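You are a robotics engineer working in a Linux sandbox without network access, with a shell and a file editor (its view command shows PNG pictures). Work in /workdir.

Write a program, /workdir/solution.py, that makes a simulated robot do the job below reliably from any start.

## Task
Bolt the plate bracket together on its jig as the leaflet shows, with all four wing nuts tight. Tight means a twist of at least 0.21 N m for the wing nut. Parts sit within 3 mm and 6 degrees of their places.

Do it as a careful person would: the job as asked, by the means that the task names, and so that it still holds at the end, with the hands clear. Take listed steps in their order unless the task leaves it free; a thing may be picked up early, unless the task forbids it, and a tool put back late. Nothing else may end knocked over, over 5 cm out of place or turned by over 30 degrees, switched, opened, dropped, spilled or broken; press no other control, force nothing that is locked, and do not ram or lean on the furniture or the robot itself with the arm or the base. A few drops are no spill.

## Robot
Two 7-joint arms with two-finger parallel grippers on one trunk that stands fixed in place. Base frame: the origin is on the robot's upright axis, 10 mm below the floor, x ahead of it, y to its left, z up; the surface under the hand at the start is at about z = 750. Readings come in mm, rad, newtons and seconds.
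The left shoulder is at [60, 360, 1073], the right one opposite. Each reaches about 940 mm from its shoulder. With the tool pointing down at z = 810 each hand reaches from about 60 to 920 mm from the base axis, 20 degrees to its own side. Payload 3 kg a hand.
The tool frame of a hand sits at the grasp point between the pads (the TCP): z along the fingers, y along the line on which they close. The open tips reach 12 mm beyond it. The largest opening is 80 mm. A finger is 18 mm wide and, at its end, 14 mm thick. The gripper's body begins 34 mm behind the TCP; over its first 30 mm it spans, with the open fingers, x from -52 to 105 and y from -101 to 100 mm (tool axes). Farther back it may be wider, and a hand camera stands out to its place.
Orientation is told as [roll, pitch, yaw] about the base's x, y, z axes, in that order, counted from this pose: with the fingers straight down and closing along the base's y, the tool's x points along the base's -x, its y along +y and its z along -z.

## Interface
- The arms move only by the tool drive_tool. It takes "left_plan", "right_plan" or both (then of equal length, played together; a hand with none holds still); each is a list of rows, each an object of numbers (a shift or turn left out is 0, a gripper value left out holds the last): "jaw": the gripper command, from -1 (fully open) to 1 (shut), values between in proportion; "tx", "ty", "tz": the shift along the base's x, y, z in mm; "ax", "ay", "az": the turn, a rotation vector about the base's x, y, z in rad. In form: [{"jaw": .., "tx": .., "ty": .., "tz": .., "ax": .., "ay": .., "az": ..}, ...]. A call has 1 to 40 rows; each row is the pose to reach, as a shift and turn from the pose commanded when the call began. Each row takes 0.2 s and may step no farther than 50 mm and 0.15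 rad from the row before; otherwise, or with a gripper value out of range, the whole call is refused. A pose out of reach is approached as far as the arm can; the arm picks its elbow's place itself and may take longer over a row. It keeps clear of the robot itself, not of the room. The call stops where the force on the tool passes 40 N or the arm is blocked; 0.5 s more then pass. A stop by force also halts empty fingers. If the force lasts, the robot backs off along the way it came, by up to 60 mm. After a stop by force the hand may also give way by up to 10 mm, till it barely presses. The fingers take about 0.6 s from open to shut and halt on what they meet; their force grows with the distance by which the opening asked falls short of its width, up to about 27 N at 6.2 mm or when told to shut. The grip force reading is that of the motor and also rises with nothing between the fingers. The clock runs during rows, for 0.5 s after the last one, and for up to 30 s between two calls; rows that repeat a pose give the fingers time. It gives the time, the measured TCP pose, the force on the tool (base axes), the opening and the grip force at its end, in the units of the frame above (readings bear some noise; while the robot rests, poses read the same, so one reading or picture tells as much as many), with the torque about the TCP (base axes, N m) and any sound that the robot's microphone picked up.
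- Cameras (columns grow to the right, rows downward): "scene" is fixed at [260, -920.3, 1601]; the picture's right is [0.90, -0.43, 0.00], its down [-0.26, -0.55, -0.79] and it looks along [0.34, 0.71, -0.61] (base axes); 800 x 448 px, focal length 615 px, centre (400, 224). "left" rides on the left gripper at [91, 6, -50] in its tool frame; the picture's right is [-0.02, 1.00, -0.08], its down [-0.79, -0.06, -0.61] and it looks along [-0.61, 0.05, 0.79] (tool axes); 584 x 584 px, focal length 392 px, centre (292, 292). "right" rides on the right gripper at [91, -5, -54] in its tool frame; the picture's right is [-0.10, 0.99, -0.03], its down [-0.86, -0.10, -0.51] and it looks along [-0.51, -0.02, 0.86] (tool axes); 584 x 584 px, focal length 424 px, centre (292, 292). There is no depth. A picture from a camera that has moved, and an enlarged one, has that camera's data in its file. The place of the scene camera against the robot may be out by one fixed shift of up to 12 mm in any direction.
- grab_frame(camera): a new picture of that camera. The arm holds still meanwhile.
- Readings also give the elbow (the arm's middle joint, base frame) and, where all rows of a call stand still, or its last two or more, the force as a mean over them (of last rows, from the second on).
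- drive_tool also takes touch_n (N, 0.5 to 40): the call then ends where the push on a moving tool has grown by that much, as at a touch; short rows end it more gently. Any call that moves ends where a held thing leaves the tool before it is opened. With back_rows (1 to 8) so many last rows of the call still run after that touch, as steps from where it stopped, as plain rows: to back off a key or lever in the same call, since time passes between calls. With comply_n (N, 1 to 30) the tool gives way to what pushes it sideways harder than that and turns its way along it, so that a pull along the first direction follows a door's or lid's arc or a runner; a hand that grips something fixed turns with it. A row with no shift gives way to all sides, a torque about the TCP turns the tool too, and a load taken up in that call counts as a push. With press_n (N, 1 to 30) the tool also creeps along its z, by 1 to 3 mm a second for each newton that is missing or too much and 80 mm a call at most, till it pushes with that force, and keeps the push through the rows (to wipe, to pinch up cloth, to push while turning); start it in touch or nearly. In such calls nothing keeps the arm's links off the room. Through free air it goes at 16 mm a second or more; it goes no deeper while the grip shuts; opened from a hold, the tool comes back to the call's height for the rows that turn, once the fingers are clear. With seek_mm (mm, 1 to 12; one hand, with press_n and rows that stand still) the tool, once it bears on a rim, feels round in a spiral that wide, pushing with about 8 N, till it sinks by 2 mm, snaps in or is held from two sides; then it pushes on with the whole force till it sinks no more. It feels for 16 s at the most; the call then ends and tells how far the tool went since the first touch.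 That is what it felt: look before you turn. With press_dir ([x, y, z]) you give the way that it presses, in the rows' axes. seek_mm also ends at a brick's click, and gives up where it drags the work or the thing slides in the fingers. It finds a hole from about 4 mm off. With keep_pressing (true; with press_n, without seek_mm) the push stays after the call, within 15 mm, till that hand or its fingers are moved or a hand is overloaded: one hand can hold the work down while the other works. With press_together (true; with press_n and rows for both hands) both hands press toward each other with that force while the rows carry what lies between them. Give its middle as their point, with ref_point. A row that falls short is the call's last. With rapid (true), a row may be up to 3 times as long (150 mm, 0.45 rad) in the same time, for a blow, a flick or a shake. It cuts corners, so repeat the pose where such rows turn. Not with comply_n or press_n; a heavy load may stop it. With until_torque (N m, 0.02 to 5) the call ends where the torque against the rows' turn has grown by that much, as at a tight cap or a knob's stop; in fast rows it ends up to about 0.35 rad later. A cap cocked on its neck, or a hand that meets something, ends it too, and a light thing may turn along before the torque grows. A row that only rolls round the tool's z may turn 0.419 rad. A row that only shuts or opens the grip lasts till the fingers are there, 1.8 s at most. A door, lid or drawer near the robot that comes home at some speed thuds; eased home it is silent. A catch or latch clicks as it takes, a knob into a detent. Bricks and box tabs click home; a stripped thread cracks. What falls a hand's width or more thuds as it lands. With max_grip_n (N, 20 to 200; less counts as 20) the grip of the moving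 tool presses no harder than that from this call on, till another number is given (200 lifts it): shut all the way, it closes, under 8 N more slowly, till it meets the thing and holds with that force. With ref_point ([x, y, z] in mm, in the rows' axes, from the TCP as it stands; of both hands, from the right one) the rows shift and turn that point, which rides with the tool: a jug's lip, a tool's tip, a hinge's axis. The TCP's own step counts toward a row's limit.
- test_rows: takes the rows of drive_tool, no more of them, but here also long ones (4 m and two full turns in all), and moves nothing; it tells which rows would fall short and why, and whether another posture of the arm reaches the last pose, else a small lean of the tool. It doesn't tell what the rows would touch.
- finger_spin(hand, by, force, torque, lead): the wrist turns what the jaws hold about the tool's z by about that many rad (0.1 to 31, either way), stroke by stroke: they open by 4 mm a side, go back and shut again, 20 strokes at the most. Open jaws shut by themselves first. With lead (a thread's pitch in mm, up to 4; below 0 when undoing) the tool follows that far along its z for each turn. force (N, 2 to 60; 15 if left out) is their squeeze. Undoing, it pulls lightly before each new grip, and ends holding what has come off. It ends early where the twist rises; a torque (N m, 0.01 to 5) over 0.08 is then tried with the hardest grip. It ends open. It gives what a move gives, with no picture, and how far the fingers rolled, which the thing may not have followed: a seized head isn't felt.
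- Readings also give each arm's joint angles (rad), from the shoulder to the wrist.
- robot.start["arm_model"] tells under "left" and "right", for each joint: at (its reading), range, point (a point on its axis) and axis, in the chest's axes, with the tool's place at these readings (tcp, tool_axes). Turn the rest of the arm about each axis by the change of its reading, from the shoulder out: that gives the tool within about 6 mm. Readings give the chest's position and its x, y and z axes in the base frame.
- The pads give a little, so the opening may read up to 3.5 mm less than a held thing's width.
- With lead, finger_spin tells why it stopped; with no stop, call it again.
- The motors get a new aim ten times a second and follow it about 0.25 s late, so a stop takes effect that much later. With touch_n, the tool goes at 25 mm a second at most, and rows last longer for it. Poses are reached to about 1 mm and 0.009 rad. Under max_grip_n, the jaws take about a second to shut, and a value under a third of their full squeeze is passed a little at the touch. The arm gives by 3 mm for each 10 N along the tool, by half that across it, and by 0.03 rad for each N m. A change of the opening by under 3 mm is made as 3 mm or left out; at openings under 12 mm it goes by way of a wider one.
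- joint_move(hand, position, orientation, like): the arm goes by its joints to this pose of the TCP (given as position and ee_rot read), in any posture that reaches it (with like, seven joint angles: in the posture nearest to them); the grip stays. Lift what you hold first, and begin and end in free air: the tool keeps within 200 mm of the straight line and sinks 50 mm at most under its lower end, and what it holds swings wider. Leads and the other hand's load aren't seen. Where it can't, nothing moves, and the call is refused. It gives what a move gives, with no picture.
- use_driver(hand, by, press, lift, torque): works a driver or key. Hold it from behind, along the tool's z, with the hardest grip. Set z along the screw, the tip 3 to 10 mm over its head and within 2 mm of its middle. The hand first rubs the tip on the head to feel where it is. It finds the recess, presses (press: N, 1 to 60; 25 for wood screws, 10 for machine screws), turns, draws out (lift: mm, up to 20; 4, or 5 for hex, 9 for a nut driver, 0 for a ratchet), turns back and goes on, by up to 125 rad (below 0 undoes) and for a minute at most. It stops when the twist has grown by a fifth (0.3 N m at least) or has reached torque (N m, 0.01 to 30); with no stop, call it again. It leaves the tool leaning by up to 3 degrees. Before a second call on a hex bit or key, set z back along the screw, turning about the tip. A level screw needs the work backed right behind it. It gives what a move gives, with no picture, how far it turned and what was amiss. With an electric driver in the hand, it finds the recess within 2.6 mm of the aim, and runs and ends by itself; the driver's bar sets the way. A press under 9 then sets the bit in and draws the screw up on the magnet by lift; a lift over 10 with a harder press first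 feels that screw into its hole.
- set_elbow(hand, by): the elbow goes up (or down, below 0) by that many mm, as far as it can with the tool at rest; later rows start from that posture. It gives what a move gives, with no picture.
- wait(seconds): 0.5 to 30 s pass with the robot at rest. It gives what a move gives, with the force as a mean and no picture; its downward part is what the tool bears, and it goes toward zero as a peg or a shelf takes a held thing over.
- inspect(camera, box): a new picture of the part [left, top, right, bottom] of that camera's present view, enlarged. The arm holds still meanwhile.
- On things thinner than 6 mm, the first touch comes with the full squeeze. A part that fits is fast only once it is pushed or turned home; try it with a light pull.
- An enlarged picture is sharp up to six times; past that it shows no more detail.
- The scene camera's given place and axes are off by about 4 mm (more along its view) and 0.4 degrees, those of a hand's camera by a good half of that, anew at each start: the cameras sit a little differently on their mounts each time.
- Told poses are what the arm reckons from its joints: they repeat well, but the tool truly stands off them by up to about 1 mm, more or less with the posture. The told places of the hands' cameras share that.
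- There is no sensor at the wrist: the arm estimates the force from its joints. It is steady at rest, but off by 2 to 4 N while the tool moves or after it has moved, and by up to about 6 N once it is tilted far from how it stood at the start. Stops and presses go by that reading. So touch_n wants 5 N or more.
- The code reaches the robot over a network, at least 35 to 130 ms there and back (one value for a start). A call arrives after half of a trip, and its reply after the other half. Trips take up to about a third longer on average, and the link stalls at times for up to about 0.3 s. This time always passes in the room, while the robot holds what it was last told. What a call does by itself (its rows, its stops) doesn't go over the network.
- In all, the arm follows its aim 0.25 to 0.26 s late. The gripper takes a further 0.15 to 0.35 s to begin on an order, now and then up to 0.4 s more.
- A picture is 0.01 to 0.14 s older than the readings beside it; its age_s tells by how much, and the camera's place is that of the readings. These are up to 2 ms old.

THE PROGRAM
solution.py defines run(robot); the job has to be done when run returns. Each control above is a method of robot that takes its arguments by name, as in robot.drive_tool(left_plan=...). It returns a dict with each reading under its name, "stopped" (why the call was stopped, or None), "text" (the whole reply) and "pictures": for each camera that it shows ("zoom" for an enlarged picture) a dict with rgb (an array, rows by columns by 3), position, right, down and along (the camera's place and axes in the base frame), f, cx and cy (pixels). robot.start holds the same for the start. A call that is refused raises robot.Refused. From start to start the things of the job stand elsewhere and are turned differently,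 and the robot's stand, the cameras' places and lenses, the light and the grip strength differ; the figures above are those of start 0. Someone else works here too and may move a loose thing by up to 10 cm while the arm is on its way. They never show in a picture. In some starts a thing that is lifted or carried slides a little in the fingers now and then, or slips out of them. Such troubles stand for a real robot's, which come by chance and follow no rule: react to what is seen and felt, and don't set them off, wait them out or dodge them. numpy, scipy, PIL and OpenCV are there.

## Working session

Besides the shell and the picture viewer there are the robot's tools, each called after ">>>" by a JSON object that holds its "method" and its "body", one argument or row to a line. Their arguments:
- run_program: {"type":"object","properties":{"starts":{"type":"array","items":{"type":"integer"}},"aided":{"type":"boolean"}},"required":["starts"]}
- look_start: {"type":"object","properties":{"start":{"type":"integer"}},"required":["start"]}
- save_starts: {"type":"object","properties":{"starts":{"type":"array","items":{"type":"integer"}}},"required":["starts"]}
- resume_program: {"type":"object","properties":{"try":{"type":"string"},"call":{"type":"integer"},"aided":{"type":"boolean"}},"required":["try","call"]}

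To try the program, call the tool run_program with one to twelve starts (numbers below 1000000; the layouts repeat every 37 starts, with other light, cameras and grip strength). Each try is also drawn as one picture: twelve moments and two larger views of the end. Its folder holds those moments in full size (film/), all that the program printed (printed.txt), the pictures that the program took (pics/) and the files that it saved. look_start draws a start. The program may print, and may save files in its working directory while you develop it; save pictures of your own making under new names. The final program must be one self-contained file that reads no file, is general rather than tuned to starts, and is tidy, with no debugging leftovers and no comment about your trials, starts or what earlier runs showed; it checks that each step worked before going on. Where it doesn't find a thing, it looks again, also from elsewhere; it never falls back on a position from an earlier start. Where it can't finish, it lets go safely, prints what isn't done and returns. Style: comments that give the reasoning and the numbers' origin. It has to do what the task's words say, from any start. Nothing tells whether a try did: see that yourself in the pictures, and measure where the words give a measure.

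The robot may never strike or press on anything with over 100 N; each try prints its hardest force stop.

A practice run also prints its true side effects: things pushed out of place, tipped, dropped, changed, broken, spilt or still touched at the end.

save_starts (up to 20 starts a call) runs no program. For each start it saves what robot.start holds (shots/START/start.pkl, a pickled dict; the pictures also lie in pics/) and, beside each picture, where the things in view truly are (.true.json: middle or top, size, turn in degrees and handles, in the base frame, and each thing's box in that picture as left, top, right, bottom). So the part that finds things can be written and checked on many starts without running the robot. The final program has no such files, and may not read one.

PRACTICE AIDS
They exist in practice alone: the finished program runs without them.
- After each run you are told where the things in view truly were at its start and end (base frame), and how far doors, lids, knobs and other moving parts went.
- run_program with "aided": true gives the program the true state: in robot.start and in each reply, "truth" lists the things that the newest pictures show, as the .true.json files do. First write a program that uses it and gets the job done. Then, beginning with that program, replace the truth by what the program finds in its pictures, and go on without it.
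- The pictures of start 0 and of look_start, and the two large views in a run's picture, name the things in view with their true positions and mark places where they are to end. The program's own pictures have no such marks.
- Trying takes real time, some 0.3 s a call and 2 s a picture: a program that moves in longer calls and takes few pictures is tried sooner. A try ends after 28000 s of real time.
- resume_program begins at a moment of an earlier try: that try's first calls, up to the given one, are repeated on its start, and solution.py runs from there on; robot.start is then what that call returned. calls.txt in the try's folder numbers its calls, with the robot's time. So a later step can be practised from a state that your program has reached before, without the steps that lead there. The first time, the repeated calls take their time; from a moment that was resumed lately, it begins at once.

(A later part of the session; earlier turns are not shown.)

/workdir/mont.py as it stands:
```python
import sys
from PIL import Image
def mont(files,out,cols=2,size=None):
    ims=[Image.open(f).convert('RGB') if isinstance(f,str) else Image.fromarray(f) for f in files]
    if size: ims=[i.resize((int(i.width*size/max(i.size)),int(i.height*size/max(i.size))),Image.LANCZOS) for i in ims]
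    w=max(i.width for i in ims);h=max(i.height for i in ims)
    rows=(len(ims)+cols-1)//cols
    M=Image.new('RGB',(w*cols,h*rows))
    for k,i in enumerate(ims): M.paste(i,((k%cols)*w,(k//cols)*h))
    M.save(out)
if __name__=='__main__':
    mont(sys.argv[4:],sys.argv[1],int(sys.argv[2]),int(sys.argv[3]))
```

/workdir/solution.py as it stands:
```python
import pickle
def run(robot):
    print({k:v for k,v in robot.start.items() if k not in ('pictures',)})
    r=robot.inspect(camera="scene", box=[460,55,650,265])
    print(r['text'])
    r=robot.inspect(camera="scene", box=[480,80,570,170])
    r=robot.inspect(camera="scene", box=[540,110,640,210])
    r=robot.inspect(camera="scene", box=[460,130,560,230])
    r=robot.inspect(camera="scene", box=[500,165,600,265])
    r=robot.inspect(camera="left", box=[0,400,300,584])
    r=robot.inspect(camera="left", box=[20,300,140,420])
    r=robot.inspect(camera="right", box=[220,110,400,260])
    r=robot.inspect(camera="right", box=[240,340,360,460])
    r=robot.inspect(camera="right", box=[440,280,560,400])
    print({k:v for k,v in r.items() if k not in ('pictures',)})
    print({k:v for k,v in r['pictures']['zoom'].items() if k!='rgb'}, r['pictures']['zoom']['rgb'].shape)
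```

View /workdir/tmp/a.png

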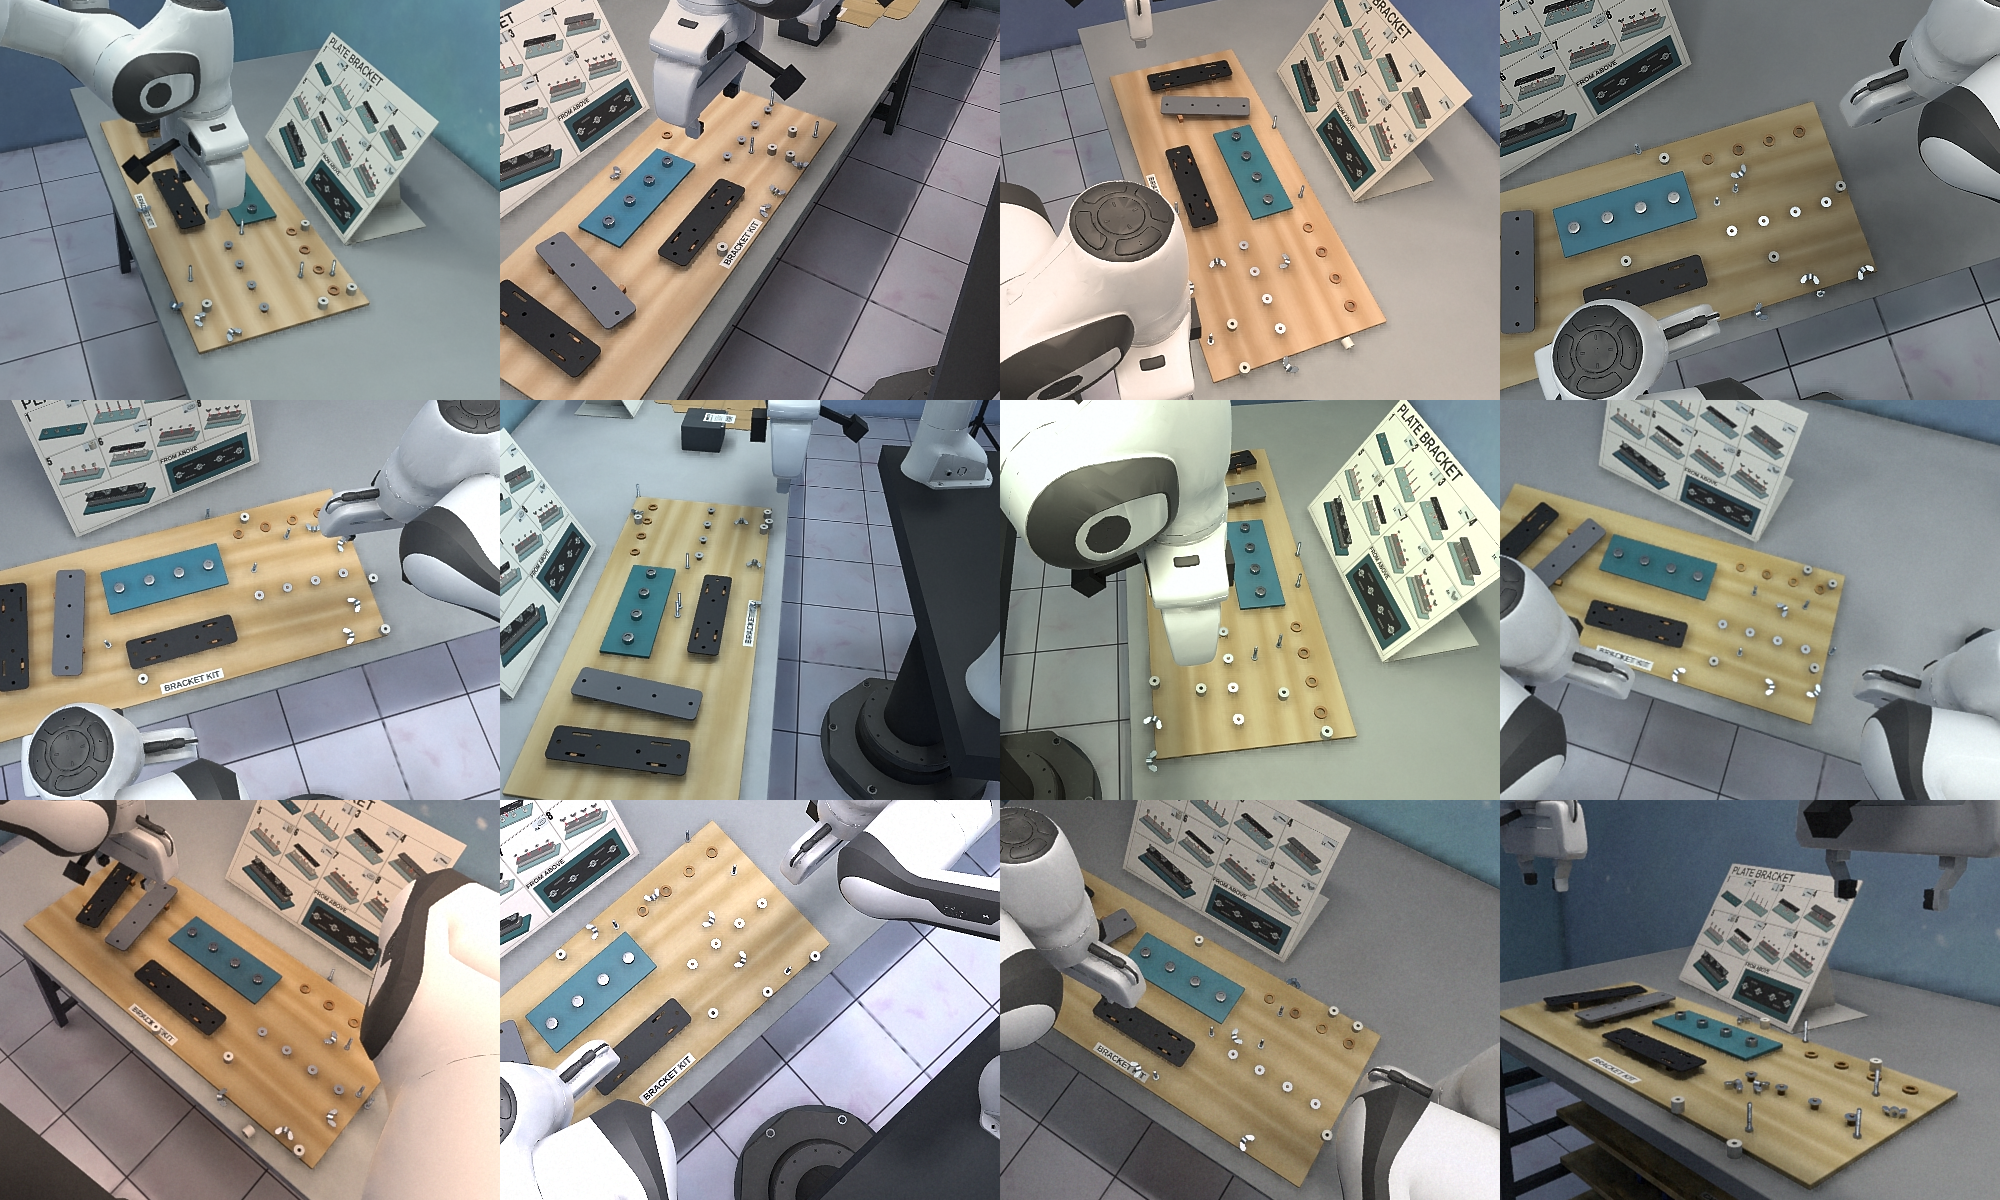

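```bash
cd /workdir; python3 - <<'EOF'
import pickle,json,numpy as np
from mont import mont
from scipy.spatial.transform import Rotation as R
ims=[]
for s in range(20):
    d=pickle.load(open(f'shots/{s}/start.pkl','rb'))
    T={}
    for c in ('scene','left','right'):
        for x in json.load(open(f'shots/{s}/pics/000_{c}.true.json'))['things']:
            T[tuple(x['centre'])]=x
    t=list(T.values())
    zb=[x for x in t if 'plate' in x['name']][0]['foot_top_z'][0]-14
    print(s,'zb',zb,[sum(n in x['name'] for x in t) for n in ['plate','liner','bolt','spacer','washer','nut']],[(x['name'][-6:],tuple(int(v) for v in x['centre'][:2]),x['tilt'],x['foot_top_z'][0]-zb) for x in t if (x['tilt']!=0 and 'nut' not in x['name']) or (x['tilt']!=90 and 'nut' in x['name']) or x['foot_top_z'][0]<zb-2], set(tuple(x['size']) for x in t)-{(208,56,3),(208,56,5),(10,12,39),(18,18,16),(18,18,2),(32,13,17)})
    for h in ('left','right'):
        c=d['pictures'][h]
        Rt=R.from_euler('xyz',d[h+'_ee_rot']).as_matrix()@np.diag([-1,1,-1])
        print('      ',h,np.round(d[h+'_ee_rot'],2),np.round(Rt.T@(c['position']-np.array(d[h+'_position']))),np.round(Rt.T@c['along'],2),np.round(Rt.T@c['right'],2),c['f'],c['rgb'].shape)
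    if s<12: ims+= [d['pictures']['right']['rgb'],d['pictures']['left']['rgb']]
mont(ims[2:14],'tmp/a.png',4,480)
print(d['arm_model'])
EOF
```

```text
0 zb 759.0 [2, 1, 4, 4, 4, 1] [] set()
       left [ 0. -0. -0.] [ 92.   5. -49.] [-0.61  0.05  0.79] [-0.02  1.   -0.08] 391.5 (584, 584, 3)
       right [ 0.  0. -0.] [ 90.  -5. -52.] [-0.51 -0.02  0.86] [-0.1   0.99 -0.03] 424.2 (584, 584, 3)
1 zb 744.0 [2, 1, 4, 4, 4, 1] [('g bolt', (824, -182), 0, -9.0)] set()
       left [0. 0. 0.] [ 89.   4. -50.] [-0.49 -0.05  0.87] [-0.08  1.    0.01] 462.4 (584, 584, 3)
       right [0. 0. 0.] [ 91.  -4. -51.] [-0.56  0.05  0.83] [-0.    1.   -0.06] 424.8 (584, 584, 3)
2 zb 740.0 [2, 1, 4, 3, 4, 2] [('spacer', (829, -152), 90, -13.0), ('ng nut', (719, -166), 89, -14.0)] set()
       left [0. 0. 0.] [ 87.  -6. -52.] [-0.49  0.06  0.87] [ 0.07  1.   -0.04] 443.4 (584, 584, 3)
       right [ 0. -0.  0.] [ 89.  -4. -48.] [-0.55  0.    0.84] [-0.03  1.   -0.02] 417.5 (584, 584, 3)
3 zb 752.0 [2, 1, 4, 4, 4, 1] [('g bolt', (460, -48), 0, -9.0)] set()
       left [ 0.  0. -0.] [ 84.  -5. -51.] [-0.62 -0.07  0.78] [0.02 0.99 0.1 ] 465.3 (584, 584, 3)
       right [-0.  0. -0.] [ 88.   4. -50.] [-0.62  0.03  0.78] [-0.01  1.   -0.04] 383.7 (584, 584, 3)
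4 zb 739.0 [2, 1, 4, 4, 4, 1] [('g bolt', (863, 215), 0, -9.0), ('spacer', (677, -89), 0, -9.0)] set()
       left [ 0. -0. -0.] [ 87.   3. -48.] [-0.56 -0.04  0.83] [0.03 1.   0.08] 390.9 (584, 584, 3)
       right [0. 0. 0.] [ 82.  -4. -48.] [-0.59  0.05  0.81] [-0.05  0.99 -0.09] 391.0 (584, 584, 3)
5 zb 742.0 [2, 1, 4, 4, 4, 1] [('g bolt', (794, -151), 0, -9.0)] set()
       left [0. 0. 0.] [ 90.   3. -52.] [-0.61  0.04  0.79] [ 0.06  1.   -0.  ] 454.7 (584, 584, 3)
       right [0. 0. 0.] [ 87.   5. -48.] [-0.49  0.06  0.87] [-0.03  0.99 -0.09] 472.8 (584, 584, 3)
6 zb 742.0 [2, 1, 4, 4, 4, 1] [] set()
       left [ 0.    0.   -0.01] [ 88.   4. -47.] [-0.51  0.    0.86] [-0.04  1.   -0.03] 462.6 (584, 584, 3)
       right [ 0.  0. -0.] [ 88.  -3. -51.] [-0.58  0.06  0.81] [-0.02  1.   -0.09] 438.5 (584, 584, 3)
7 zb 739.0 [2, 1, 4, 4, 4, 1] [('g bolt', (732, -199), 0, -9.0)] set()
       left [0. 0. 0.] [ 92.  -7. -49.] [-0.63  0.02  0.78] [-0.05  1.   -0.07] 452.8 (584, 584, 3)
       right [0. 0. 0.] [ 86.   1. -48.] [-0.5   0.04  0.86] [0.1  0.99 0.01] 407.3 (584, 584, 3)
8 zb 754.0 [2, 1, 4, 4, 4, 1] [('g bolt', (748, -147), 0, -9.0), ('spacer', (379, -188), 90, -12.0), ('g bolt', (544, -333), 0, -9.0), ('ng nut', (404, -116), 81, -15.0)] set()
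       left [0. 0. 0.] [ 95.   3. -52.] [-0.59  0.01  0.81] [-0.04  1.   -0.04] 385.0 (584, 584, 3)
       right [ 0.  0. -0.] [ 89.  -6. -48.] [-0.53  0.    0.85] [-0.01  1.   -0.01] 399.0 (584, 584, 3)
9 zb 748.0 [2, 1, 4, 4, 4, 1] [] set()
       left [ 0. -0.  0.] [ 92.   3. -53.] [-0.53 -0.02  0.85] [-0.02  1.    0.02] 399.0 (584, 584, 3)
       right [-0.  0.  0.] [ 90.  -3. -48.] [-0.6  -0.05  0.8 ] [-0.    1.    0.06] 412.4 (584, 584, 3)
10 zb 756.0 [2, 1, 4, 4, 4, 1] [] set()
       left [0. 0. 0.] [ 93.   5. -50.] [-0.55 -0.06  0.83] [-0.1   0.99  0.01] 424.7 (584, 584, 3)
       right [0. 0. 0.] [ 88.   6. -47.] [-0.63  0.05  0.78] [-0.03  1.   -0.09] 398.2 (584, 584, 3)
11 zb 747.0 [2, 1, 4, 4, 4, 1] [('spacer', (522, -139), 0, -9.0)] set()
       left [0. 0. 0.] [ 90.   5. -53.] [-0.63 -0.01  0.78] [-0.08  1.   -0.05] 465.0 (584, 584, 3)
       right [-0.  0.  0.] [ 87.   6. -49.] [-0.6   0.05  0.8 ] [-0.02  1.   -0.08] 403.4 (584, 584, 3)
12 zb 745.0 [2, 1, 4, 4, 4, 1] [('g bolt', (408, 198), 0, -9.0)] set()
       left [0. 0. 0.] [ 90.  -1. -52.] [-0.55 -0.04  0.84] [-0.02  1.    0.03] 432.7 (584, 584, 3)
       right [0. 0. 0.] [ 85.  -5. -49.] [-0.63  0.02  0.78] [ 0.01  1.   -0.02] 439.0 (584, 584, 3)
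13 zb 753.0 [2, 1, 4, 4, 4, 1] [('g bolt', (760, -148), 94, -14.0), ('spacer', (399, -111), 0, -9.0)] set()
       left [0. 0. 0.] [ 86.   3. -50.] [-0.54  0.06  0.84] [-0.01  1.   -0.07] 430.2 (584, 584, 3)
       right [0. 0. 0.] [ 87.   5. -52.] [-0.59  0.06  0.81] [ 0.02  1.   -0.06] 382.7 (584, 584, 3)
14 zb 754.0 [2, 1, 4, 4, 4, 1] [('g bolt', (692, -396), 0, -9.0)] set()
       left [-0.  0.  0.] [ 84.  -3. -47.] [-0.59  0.    0.81] [-0.08  0.99 -0.06] 451.2 (584, 584, 3)
       right [ 0.  0. -0.] [ 88.   2. -49.] [-0.59  0.04  0.8 ] [ 0.02  1.   -0.03] 447.1 (584, 584, 3)
15 zb 756.0 [2, 1, 4, 4, 4, 1] [] set()
       left [0. 0. 0.] [ 91.  -0. -53.] [-0.63  0.01  0.78] [-0.01  1.   -0.02] 438.9 (584, 584, 3)
       right [0. 0. 0.] [ 92.  -5. -52.] [-0.56 -0.05  0.83] [-0.07  1.    0.01] 427.5 (584, 584, 3)
16 zb 755.0 [2, 1, 4, 4, 4, 1] [] set()
       left [0. 0. 0.] [ 92.   4. -49.] [-0.5  -0.02  0.86] [-0.06  1.   -0.01] 438.4 (584, 584, 3)
       right [0. 0. 0.] [ 88.  -3. -48.] [-0.51 -0.06  0.86] [0.03 1.   0.09] 401.4 (584, 584, 3)
17 zb 755.0 [2, 1, 4, 4, 4, 1] [('g bolt', (848, 291), 0, -9.0)] set()
       left [-0.  0.  0.] [ 87.  -7. -51.] [-0.6  0.   0.8] [-0.02  1.   -0.02] 408.2 (584, 584, 3)
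       right [0. 0. 0.] [ 84.  -2. -48.] [-0.61  0.03  0.79] [0.1  0.99 0.03] 477.5 (584, 584, 3)
18 zb 747.0 [2, 1, 4, 4, 4, 1] [] set()
       left [ 0.  0. -0.] [ 83.   3. -48.] [-0.53  0.06  0.85] [ 0.11  0.99 -0.01] 424.9 (584, 584, 3)
       right [0. 0. 0.] [ 87.  -3. -48.] [-0.62 -0.03  0.79] [-0.07  1.   -0.02] 419.4 (584, 584, 3)
19 zb 756.0 [2, 1, 4, 4, 4, 1] [] set()
       left [0. 0. 0.] [ 84.  -7. -48.] [-0.54  0.02  0.84] [ 0.03  1.   -0.01] 436.7 (584, 584, 3)
       right [0. 0. 0.] [ 89.  -3. -51.] [-0.63 -0.06  0.78] [0.02 1.   0.09] 383.4 (584, 584, 3)
{'left': {'at': [0.09093, -0.48538, 0.11205, 2.52863, 0.05864, 1.09676, 0.16336], 'range': [[-2.86234, 2.86234], [-1.72788, 1.72788], [-2.86234, 2.86234], [0.10472, 3.03687], [-2.86234, 2.86234], [-0.57596, 3.12414], [-3.64774, 2.07694]], 'point': [[60.0, 360.0, 0.0], [60.0, 360.0, 0.0], [-86.8, 373.4, 279.5], [-15.5, 357.6, 317.7], [357.9, 291.2, 215.7], [357.9, 291.2, 215.7], [444.8, 276.9, 108.7]], 'axis': [[0.0, 0.0, -1.0], [0.0908, 0.9959, 0.0], [0.4647, -0.0424, -0.8845], [0.1887, 0.9807, 0.0521], [-0.8778, 0.1446, 0.4566], [0.1626, 0.9867, 0.0], [0.0002, 0.0, 1.0]], 'slides': [False, False, False, False, False, False, False], 'tcp': [444.7, 276.9, 8.7], 'tool_axes': [[-1.0, -0.0001, 0.0002], [-0.0001, 1.0, 0.0], [-0.0002, 0.0, -1.0]]}, 'right': {'at': [0.22183, -0.28414, 0.16022, 2.30959, 0.04957, 1.11352, 0.3536], 'range': [[-2.86234, 2.86234], [-1.72788, 1.72788], [-2.86234, 2.86234], [0.10472, 3.03687], [-2.86234, 2.86234], [-0.57596, 3.12414], [-3.64774, 2.07694]], 'point': [[60.0, -360.0, 0.0], [60.0, -360.0, 0.0], [-26.4, -379.5, 303.3], [46.9, -349.4, 326.2], [402.8, -213.7, 230.4], [402.8, -213.7, 230.4], [485.4, -183.2, 123.4]], 'axis': [[0.0, 0.0, 1.0], [-0.2199, 0.9755, 0.0], [-0.2735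, -0.0617, 0.9599], [-0.3666, 0.9293, -0.0448], [0.8416, 0.3107, -0.4418], [-0.3465, 0.9381, -0.0003], [-0.0002, -0.0003, -1.0]], 'slides': [False, False, False, False, False, False, False], 'tcp': [485.3, -183.2, 23.4], 'tool_axes': [[-1.0, -0.0002, 0.0002], [-0.0002, 1.0, -0.0003], [-0.0002, -0.0003, -1.0]]}}
```

View /workdir/tmp/a.png

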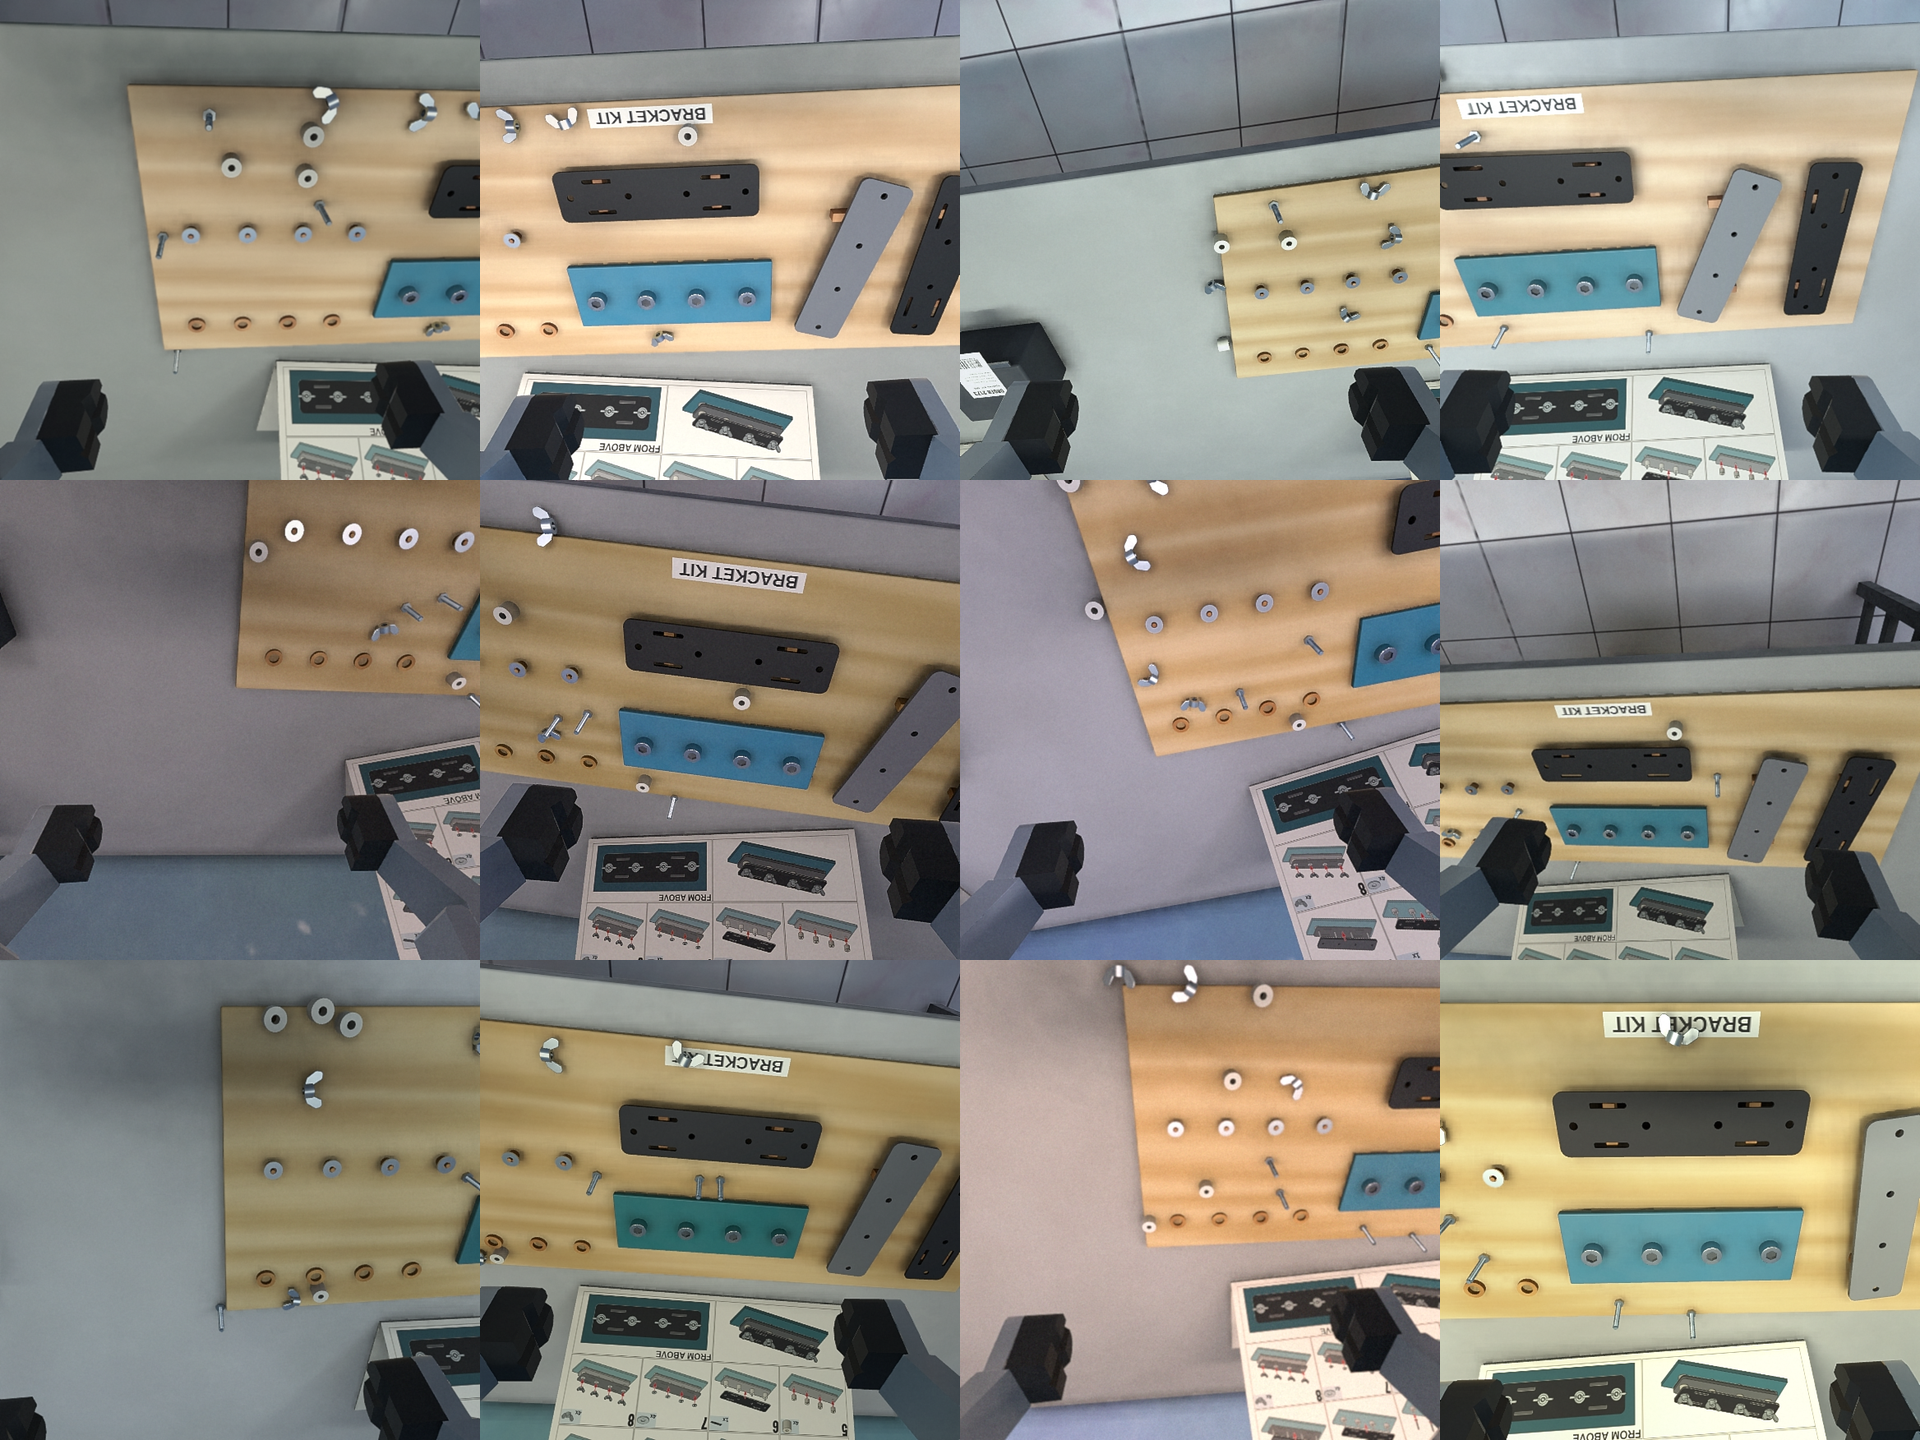

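```bash
cd /workdir; cat > lib0.py <<'EOF'
import numpy as np, pickle, time
from scipy.spatial.transform import Rotation as Rot
DOWN=np.diag([-1.,1.,-1.])
def rz(a): return Rot.from_rotvec([0,0,a]).as_matrix()
def ry(a): return Rot.from_rotvec([0,a,0]).as_matrix()
def rx(a): return Rot.from_rotvec([a,0,0]).as_matrix()
class Arm:
    def __init__(s,robot,h):
        s.r=robot;s.h=h;s.upd(robot.start)
        c=robot.start['pictures'].get(h) or robot.grab_frame(camera=h)['pictures'][h]
        s.cp=s.R.T@(c['position']-s.p); s.cR=s.R.T@np.stack([c['right'],c['down'],c['along']],1); s.f=c['f']
        s.log=[]
    def upd(s,d):
        h=s.h;s.d=d
        s.p=np.array(d[h+'_position']);s.R=Rot.from_euler('xyz',d[h+'_ee_rot']).as_matrix()@DOWN
        s.F=np.array(d[h+'_wrist_force']);s.T=np.array(d[h+'_torque']);s.w=d[h+'_width'];s.q=np.array(d[h+'_joint angles'])
        return d
    def rows(s,rows,**k):
        return s.upd(s.r.drive_tool(**{s.h+'_plan':rows},**k))
    def go(s,p=None,R=None,jaw=None,step=35,astep=0.14,hold=0,**k):
        p=s.p if p is None else np.array(p,float);R=s.R if R is None else R
        d=p-s.p;a=Rot.from_matrix(R@s.R.T).as_rotvec()
        n=int(max(1,np.ceil(np.linalg.norm(d)/step),np.ceil(np.linalg.norm(a)/astep)))
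        rows=[dict(zip(['tx','ty','tz','ax','ay','az'],map(float,np.r_[d,a]*min(i,n)/n))) for i in range(1,n+1+hold)]
        if jaw is not None: rows[0]['jaw']=1-jaw/40
        r=s.rows(rows,**k)
        s.err=np.r_[s.p-p,1000*Rot.from_matrix(s.R@R.T).as_rotvec()]
        return r
    def jaw(s,w,**k): return s.rows([{'jaw':1-w/40}],**k)
    def zoom(s,P,half):
        v=s.cR.T@(s.R.T@(np.array(P)-s.p)-s.cp)
        u=292+s.f*v[:2]/v[2];hp=max(49,min(292,s.f*half/v[2]))
        u=np.clip(u,hp,584-hp)
        r=s.r.inspect(camera=s.h,box=[int(u[0]-hp),int(u[1]-hp),int(u[0]-hp)+int(2*hp),int(u[1]-hp)+int(2*hp)])
        c=r['pictures']['zoom'];c['p']=s.p;c['R']=s.R;c['q']=s.q;s.log.append(c);s.last=r
        return c
    def frame(s):
        r=s.r.grab_frame(camera=s.h)
        c=r['pictures'][s.h];c['p']=s.p;c['R']=s.R;c['q']=s.q;s.log.append(c);s.last=r
        return c
    def show(s,t=''):
        print(t,'t',s.d['time_s'],'p',s.p,'err',np.round(getattr(s,'err',0),1),'F',s.F,'T',s.T,'w',s.w,s.d[s.h+'_grasp_force'],'q',s.q,s.d['stopped'])
np.set_printoptions(suppress=True,linewidth=200,precision=3)
EOF
python3 - <<'EOF'
import pickle,json,numpy as np
d=pickle.load(open('shots/0/start.pkl','rb'));c=d['pictures']['left']
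def bp(c,u,v,z):
    r=c['along']+c['right']*(u-c['cx'])/c['f']+c['down']*(v-c['cy'])/c['f']
    return c['position']+r*(z-c['position'][2])/r[2]
S=[bp(c,u,368,775) for u in (71,125,178,231)]
for p in S: print(p.round(1),np.hypot(p[0]-60,p[1]-360),np.hypot(p[0]-60,p[1]+360))
J=np.mean(S,0)[:2]
def frame(s):
    t=json.load(open(f'shots/{s}/pics/000_right.true.json'))['things']
    W=np.array([x['centre'][:2] for x in t if 'washer' in x['name']])
    u=W[0]-W[3];u/=np.linalg.norm(u);v=np.array([u[1],-u[0]])
    return W.mean(0),np.stack([v,u],1),t
o,A,t=frame(0);Jl=A.T@(J-o);print(Jl)
for s in range(20):
    o,A,t=frame(s);S=[o+A@(Jl+[0,k]) for k in (-90,-30,30,90)]
    print(s,(o+A@Jl).round(),round(np.degrees(np.arctan2(A[1,0],A[0,0]))),'L',[int(np.hypot(p[0]-60,p[1]-360)) for p in S],'R',[int(np.hypot(p[0]-60,p[1]+360)) for p in S],
     'far',[(x['name'][-6:],int(min(np.hypot(x['centre'][0]-60,x['centre'][1]-y) for y in (360,-360)))) for x in t if min(np.hypot(x['centre'][0]-60,x['centre'][1]-y) for y in (360,-360))>785])
EOF
cat > e1.py <<'EOF'
def run(robot):
    L=Arm(robot,'left');Rr=Arm(robot,'right')
    t=time.time()
    P=np.array([785,122,775.])
    for yaw in (0,0.8,1.57,-0.8,-1.57):
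        for k in range(3):
            r=L.go(P+[0,0,60],rz(yaw)@DOWN);L.show(yaw)
        L.zoom(P,15)
    print(r['text'],r['pictures'].keys())
    L.frame()
    print(L.last['text'],L.last.keys())
    L.go([600,100,950],rz(0)@DOWN,jaw=30);L.show()
    Rr.go([600,-150,980],rx(0.9)@rz(1.57)@DOWN);Rr.show()
    Rr.frame()
    Rr.zoom(L.p,25)
    L.go([600,100,950],rz(1.57)@DOWN,jaw=30);L.show()
    Rr.frame()
    Rr.zoom(L.p,25)
    pickle.dump((L.log,Rr.log),open('log.pkl','wb'))
    print('real',time.time()-t)
EOF
cat lib0.py e1.py > solution.py
```

```text
[787.4 -67.9 775. ] 843.9045294875256 783.7964576666875
[794.   -8.5 775. ] 821.3012454122728 813.8393496473316
[800.7  51.7 775. ] 802.334209434893 847.4613894118743
[807.7 113.8 775. ] 787.1877448371222 885.1354924532558
[ 86.77391061 251.15475643]
0 [797.  22.] -6 L [844, 821, 802, 786] R [784, 814, 847, 883] far [('spacer', 831)]
1 [723. 188.] -2 L [710, 692, 679, 670] R [804, 841, 880, 922] far []
2 [769. 241.] 6 L [748, 728, 711, 700] R [882, 913, 946, 982] far [('g bolt', 793), ('spacer', 796), ('g bolt', 814), ('ng nut', 787)]
3 [711. 213.] -4 L [687, 672, 663, 659] R [805, 846, 888, 932] far []
4 [738. 316.] 7 L [701, 685, 674, 667] R [904, 939, 975, 1014] far [('g bolt', 787), ('spacer', 810), ('g bolt', 815), ('ng nut', 821)]
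5 [707. 243.] -2 L [675, 662, 653, 651] R [822, 863, 906, 950] far []
6 [685. 202.] -2 L [669, 651, 639, 632] R [780, 820, 862, 906] far []
7 [803. 193.] 0 L [786, 768, 755, 746] R [875, 908, 943, 981] far [('g bolt', 785), ('spacer', 866), ('g bolt', 822), ('spacer', 836)]
8 [655.  50.] -6 L [709, 683, 661, 643] R [667, 703, 742, 784] far []
9 [709.  86.] 0 L [743, 716, 693, 674] R [740, 770, 804, 841] far [('g bolt', 788), ('ng nut', 808)]
10 [745. 137.] -3 L [749, 728, 712, 701] R [792, 827, 864, 904] far [('spacer', 791), ('spacer', 796)]
11 [751. 146.] 1 L [756, 733, 714, 699] R [808, 839, 873, 910] far [('g bolt', 853), ('spacer', 821), ('spacer', 814), ('ng nut', 799)]
12 [635. 276.] 6 L [609, 589, 574, 566] R [799, 837, 877, 920] far []
13 [637. 151.] -1 L [649, 624, 604, 590] R [713, 751, 791, 834] far []
14 [660.   4.] -7 L [738, 709, 685, 666] R [649, 683, 720, 760] far []
15 [670.  24.] -6 L [737, 709, 685, 666] R [669, 702, 739, 779] far []
16 [710. 148.] -2 L [713, 692, 675, 664] R [769, 805, 844, 885] far [('spacer', 790)]
17 [736. 270.] 6 L [709, 689, 675, 666] R [873, 906, 942, 980] far [('g bolt', 807), ('g bolt', 791), ('g bolt', 794)]
18 [748. 139.] -6 L [747, 729, 717, 709] R [793, 830, 870, 912] far [('ng nut', 820)]
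19 [647. 181.] -1 L [644, 622, 605, 594] R [739, 777, 819, 862] far []
```

>>> {"method": "run_program", "body": {
  "starts": [0]
}}

```text
start 0: the program ran to its end; ended at 30 s after 28 calls; force stops 0; side effects: none; picture: runs/003_start0/film.png
truly, at the start (base frame, mm): slim bracket plate middle [661.0, 45.0, 774.0], turned 86.0 degrees; grey felt liner middle [779.0, 233.0, 775.0], turned 168.0 degrees; slim bracket plate middle [787.0, 346.0, 774.0], turned 180.0 degrees; long bolt middle [781.0, -261.0, 778.0], turned 5.0 degrees; white spacer middle [776.0, -341.0, 767.0], turned 27.0 degrees; wide washer middle [694.0, -132.0, 769.0], turned -75.0 degrees; long bolt middle [838.0, -283.0, 778.0], turned -4.0 degrees; white spacer middle [585.0, -257.0, 767.0], turned -120.0 degrees; wide washer middle [688.0, -190.0, 769.0], turned 97.0 degrees; long bolt middle [589.0, -180.0, 778.0], turned 27.0 degrees; white spacer middle [864.0, -148.0, 767.0], turned 98.0 degrees; wide washer middle [682.0, -248.0, 769.0], turned 72.0 degrees; long bolt middle [738.0, -106.0, 778.0], turned -83.0 degrees; white spacer middle [843.0, -336.0, 767.0], turned -103.0 degrees; wide washer middle [676.0, -304.0, 769.0], turned -98.0 degrees; wing nut middle [599.0, -332.0, 765.0], turned 22.0 degrees
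truly, at the end (base frame, mm): slim bracket plate middle [661.0, 45.0, 774.0], turned 86.0 degrees; grey felt liner middle [779.0, 233.0, 775.0], turned 168.0 degrees; slim bracket plate middle [787.0, 346.0, 774.0], turned 180.0 degrees; long bolt middle [781.0, -261.0, 778.0], turned 5.0 degrees; white spacer middle [776.0, -341.0, 767.0], turned 27.0 degrees; wide washer middle [694.0, -132.0, 769.0], turned -75.0 degrees; long bolt middle [838.0, -283.0, 778.0], turned -4.0 degrees; white spacer middle [585.0, -257.0, 767.0], turned -120.0 degrees; wide washer middle [688.0, -190.0, 769.0], turned 97.0 degrees; long bolt middle [589.0, -180.0, 778.0], turned 27.0 degrees; white spacer middle [864.0, -148.0, 767.0], turned 98.0 degrees; wide washer middle [682.0, -248.0, 769.0], turned 72.0 degrees; long bolt middle [738.0, -106.0, 778.0], turned -83.0 degrees; white spacer middle [843.0, -336.0, 767.0], turned -103.0 degrees; wide washer middle [676.0, -304.0, 769.0], turned -98.0 degrees; wing nut middle [599.0, -332.0, 765.0], turned 22.0 degrees
1.176  0.19   0.997  1.798] None
-0.8 t 15.1 p [785.2 122.3 834.6] err [ 0.2  0.3 -0.4  6.4 -0.8 -3. ] F [-0.7  0.3 -1. ] T [ 0.19  0.04 -0.07] w 79.9 0.0 q [ 0.188  0.99   0.201  1.164 -0.204  1.007 -0.394] None
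-0.8 t 15.9 p [785.2 122.1 834.7] err [ 0.2  0.1 -0.3 -2.1  2.2 -1. ] F [-0.7  0.2 -0.9] T [ 0.09  0.04 -0.06] w 79.9 0.0 q [ 0.183  0.99   0.204  1.162 -0.199  1.009 -0.396] None
-0.8 t 16.7 p [785.3 122.1 834.8] err [ 0.3  0.1 -0.2 -2.1  2.2 -1. ] F [-0.7  0.3 -0.9] T [ 0.07  0.05 -0.08] w 79.9 0.1 q [ 0.183  0.99   0.204  1.162 -0.199  1.009 -0.396] None
-1.57 t 18.5 p [784.1 121.4 834.6] err [-0.9 -0.6 -0.4 -4.  -2.  -1. ] F [-0.6 -0.2 -0.5] T [ 0.19 -0.22  0.01] w 79.9 0.1 q [ 0.105  1.004  0.328  1.171 -0.323  1.014 -1.112] None
-1.57 t 19.3 p [784.9 122.5 836.3] err [-0.1  0.5  1.3 -4.  -3.   3. ] F [-0.8  0.1 -0.9] T [ 0.23 -0.11 -0.16] w 79.9 0.1 q [ 0.103  1.     0.326  1.171 -0.321  1.014 -1.11 ] None
-1.57 t 20.1 p [785.8 122.2 834.7] err [ 0.8  0.2 -0.3  9.   2.   3. ] F [-0.9  0.1  0.1] T [ 0.1  -0.07 -0.22] w 79.9 0.0 q [ 0.113  1.012  0.321  1.148 -0.326  1.031 -1.107] None
time_s: 20.1
left_position: [785.8, 122.2, 834.7]
left_ee_rot: [-0.002, 0.009, -1.567]
left_wrist_force: [-0.9, 0.1, 0.1]
left_torque: [0.1, -0.07, -0.22]
left_width: 79.9
left_grasp_force: 0.0
left_joint angles: [0.113, 1.012, 0.321, 1.148, -0.326, 1.031, -1.107]
left_elbow: [364.9, 299.1, 1173.9]
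right_position: [558.0, -282.3, 1055.1]
right_ee_rot: [0.0, 0.0, -0.002]
right_wrist_force: [0.3, -0.6, -0.2]
right_torque: [0.11, 0.11, -0.08]
right_width: 79.9
right_grasp_force: 0.1
right_joint angles: [0.07, -0.112, 0.082, 2.243, 0.01, 1.011, 0.147]
right_elbow: [106.0, -349.9, 1395.9]
left joints allow a turn about the tool's z of: [2.618, -3.491]
chest position: [-0.1, 0.1, 1073.1]
chest axes: [[1.0, 0.0, 0.0], [0.0, 1.0, 0.0], [0.0, 0.0, 1.0]] dict_keys([])
taken dict_keys(['stopped', 'text', 'taken', 'pictures'])
 t 23.2 p [599.8  99.6 949.8] err [ -0.2  -0.4  -0.2   2.  -11.    5. ] F [ 0.5 -0.7 -0.2] T [ 0.36 -0.01 -0.01] w 29.8 0.0 q [ 0.304  0.291  0.154  2.016 -0.068  0.829  0.501] None
 t 26.4 p [ 600.1 -149.7  980.5] err [ 0.1  0.3  0.5 -2.  -3.7  3.8] F [ 0.8 -1.1 -2.2] T [0.32 0.04 0.38] w 79.9 0.2 q [ 0.159  0.211  0.01   2.154  1.15   1.004 -2.185] None
 t 29.5 p [599.8 100.  949.8] err [-0.2  0.  -0.2 -9.   2.  -1. ] F [ 0.9 -0.1 -1. ] T [ 0.17 -0.17 -0.18] w 29.8 0.0 q [ 0.482  0.291 -0.037  2.011  0.026  0.838  2.   ] None
real 18.41525149345398
```

```bash
cd /workdir; head -9 runs/003_start0/printed.txt; ls runs/003_start0 runs/003_start0/pics; cd runs/003_start0; python3 - <<'EOF'
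import pickle,sys
sys.path.insert(0,'/workdir')
from mont import mont
a,b=pickle.load(open('log.pkl','rb'))
mont([c['rgb'] for c in [a[0],a[5]]+b],'/workdir/tmp/a.png',3)
print({k:v for k,v in a[0].items() if k!='rgb'})
EOF
```

```text
0 t 2.6 p [784.3 122.9 835.5] err [-0.7  0.9  0.5  0.   0.  -2. ] F [ 0.5 -0.5  0.5] T [ 0.22 -0.08 -0.06] w 79.9 0.0 q [ 0.267  0.976  0.075  1.175 -0.073  0.995  0.349] None
0 t 3.3 p [785.6 121.6 835.2] err [ 0.6 -0.4  0.2 -0.  -1.  -2. ] F [ 0.4 -0.4 -0.4] T [ 0.12  0.01 -0.11] w 79.9 0.2 q [ 0.269  0.979  0.075  1.168 -0.073  0.997  0.349] None
0 t 4.1 p [785.7 121.7 835. ] err [ 0.7 -0.3  0.   0.  -2.   9. ] F [ 0.5 -0.4 -0.3] T [ 0.29 -0.06 -0.13] w 79.9 0.1 q [ 0.269  0.979  0.073  1.168 -0.072  0.995  0.358] None
0.8 t 6.0 p [784.2 122.3 834.2] err [-0.8  0.3 -0.8 -3.5 -0.8 -4. ] F [ 0.5  0.5 -0.2] T [ 0.13  0.13 -0.24] w 79.9 0.0 q [ 0.358  0.974 -0.061  1.178  0.063  0.99   1.084] None
0.8 t 6.7 p [785.6 121.7 834.9] err [ 0.6 -0.3 -0.1  1.4  4.3 -0. ] F [ 0.5  0.3 -0.8] T [ 0.08  0.02 -0.21] w 79.9 0.1 q [ 0.358  0.983 -0.063  1.159  0.063  1.005  1.089] None
0.8 t 7.5 p [784.5 122.3 835.3] err [-0.5  0.3  0.3 -0.   2.8 -0. ] F [ 0.7  0.2 -0.4] T [ 0.16  0.07 -0.08] w 79.9 0.1 q [ 0.358  0.976 -0.063  1.171  0.063  0.998  1.087] None
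1.57 t 9.3 p [785.  121.4 835.6] err [ 0.  -0.6  0.6  2.   0.   5. ] F [ 0.4 -0.5 -0.1] T [ 0.41  0.01 -0.18] w 79.9 0.1 q [ 0.445  0.988 -0.195  1.162  0.19   1.009  1.808] None
1.57 t 10.1 p [785.5 122.5 834.3] err [ 0.5  0.5 -0.7  2.  -0.   1. ] F [ 0.6 -0.4 -0.3] T [ 0.31  0.09 -0.16] w 79.9 0.1 q [ 0.443  0.991 -0.195  1.162  0.19   1.007  1.803] None
1.57 t 11.1 p [784.5 121.6 835.4] err [-0.5 -0.4  0.4 -0.  -5.  -6. ] F [ 0.7 -1.2 -0.4] T [ 0.18  0.02 -0.17] w 79.9 0.0 q [ 0.445  0.983 -0.194  1.176  0.19   0.997  1.798] None
runs/003_start0:
calls.txt
film
film.png
log.pkl
pics
printed.txt
solution.py

runs/003_start0/pics:
000_left.json
000_left.png
000_right.json
000_right.png
000_scene.json
000_scene.png
004_zoom.json
004_zoom.png
009_zoom.json
009_zoom.png
014_zoom.json
014_zoom.png
019_zoom.json
019_zoom.png
023_zoom.json
023_zoom.png
024_left.json
024_left.png
028_right.json
028_right.png
029_zoom.json
029_zoom.png
032_right.json
032_right.png
033_zoom.json
033_zoom.png
{'position': array([692.9, 125.8, 883.4]), 'right': array([0.0124, 0.9968, 0.0785]), 'down': array([ 0.7895, -0.0579,  0.6111]), 'along': array([ 0.6137,  0.0543, -0.7876]), 'f': 2332.8, 'cx': 476.7, 'cy': 196.7, 'age_s': 0.051, 'p': array([785.7, 121.7, 835. ]), 'R': array([[-9.99957500e-01, -8.99987850e-03,  1.99991767e-03],
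       [-8.99986050e-03,  9.99959500e-01,  1.79997450e-05],
       [-1.99999867e-03,  0.00000000e+00, -9.99998000e-01]]), 'q': array([ 0.269,  0.979,  0.073,  1.168, -0.072,  0.995,  0.358])}
```

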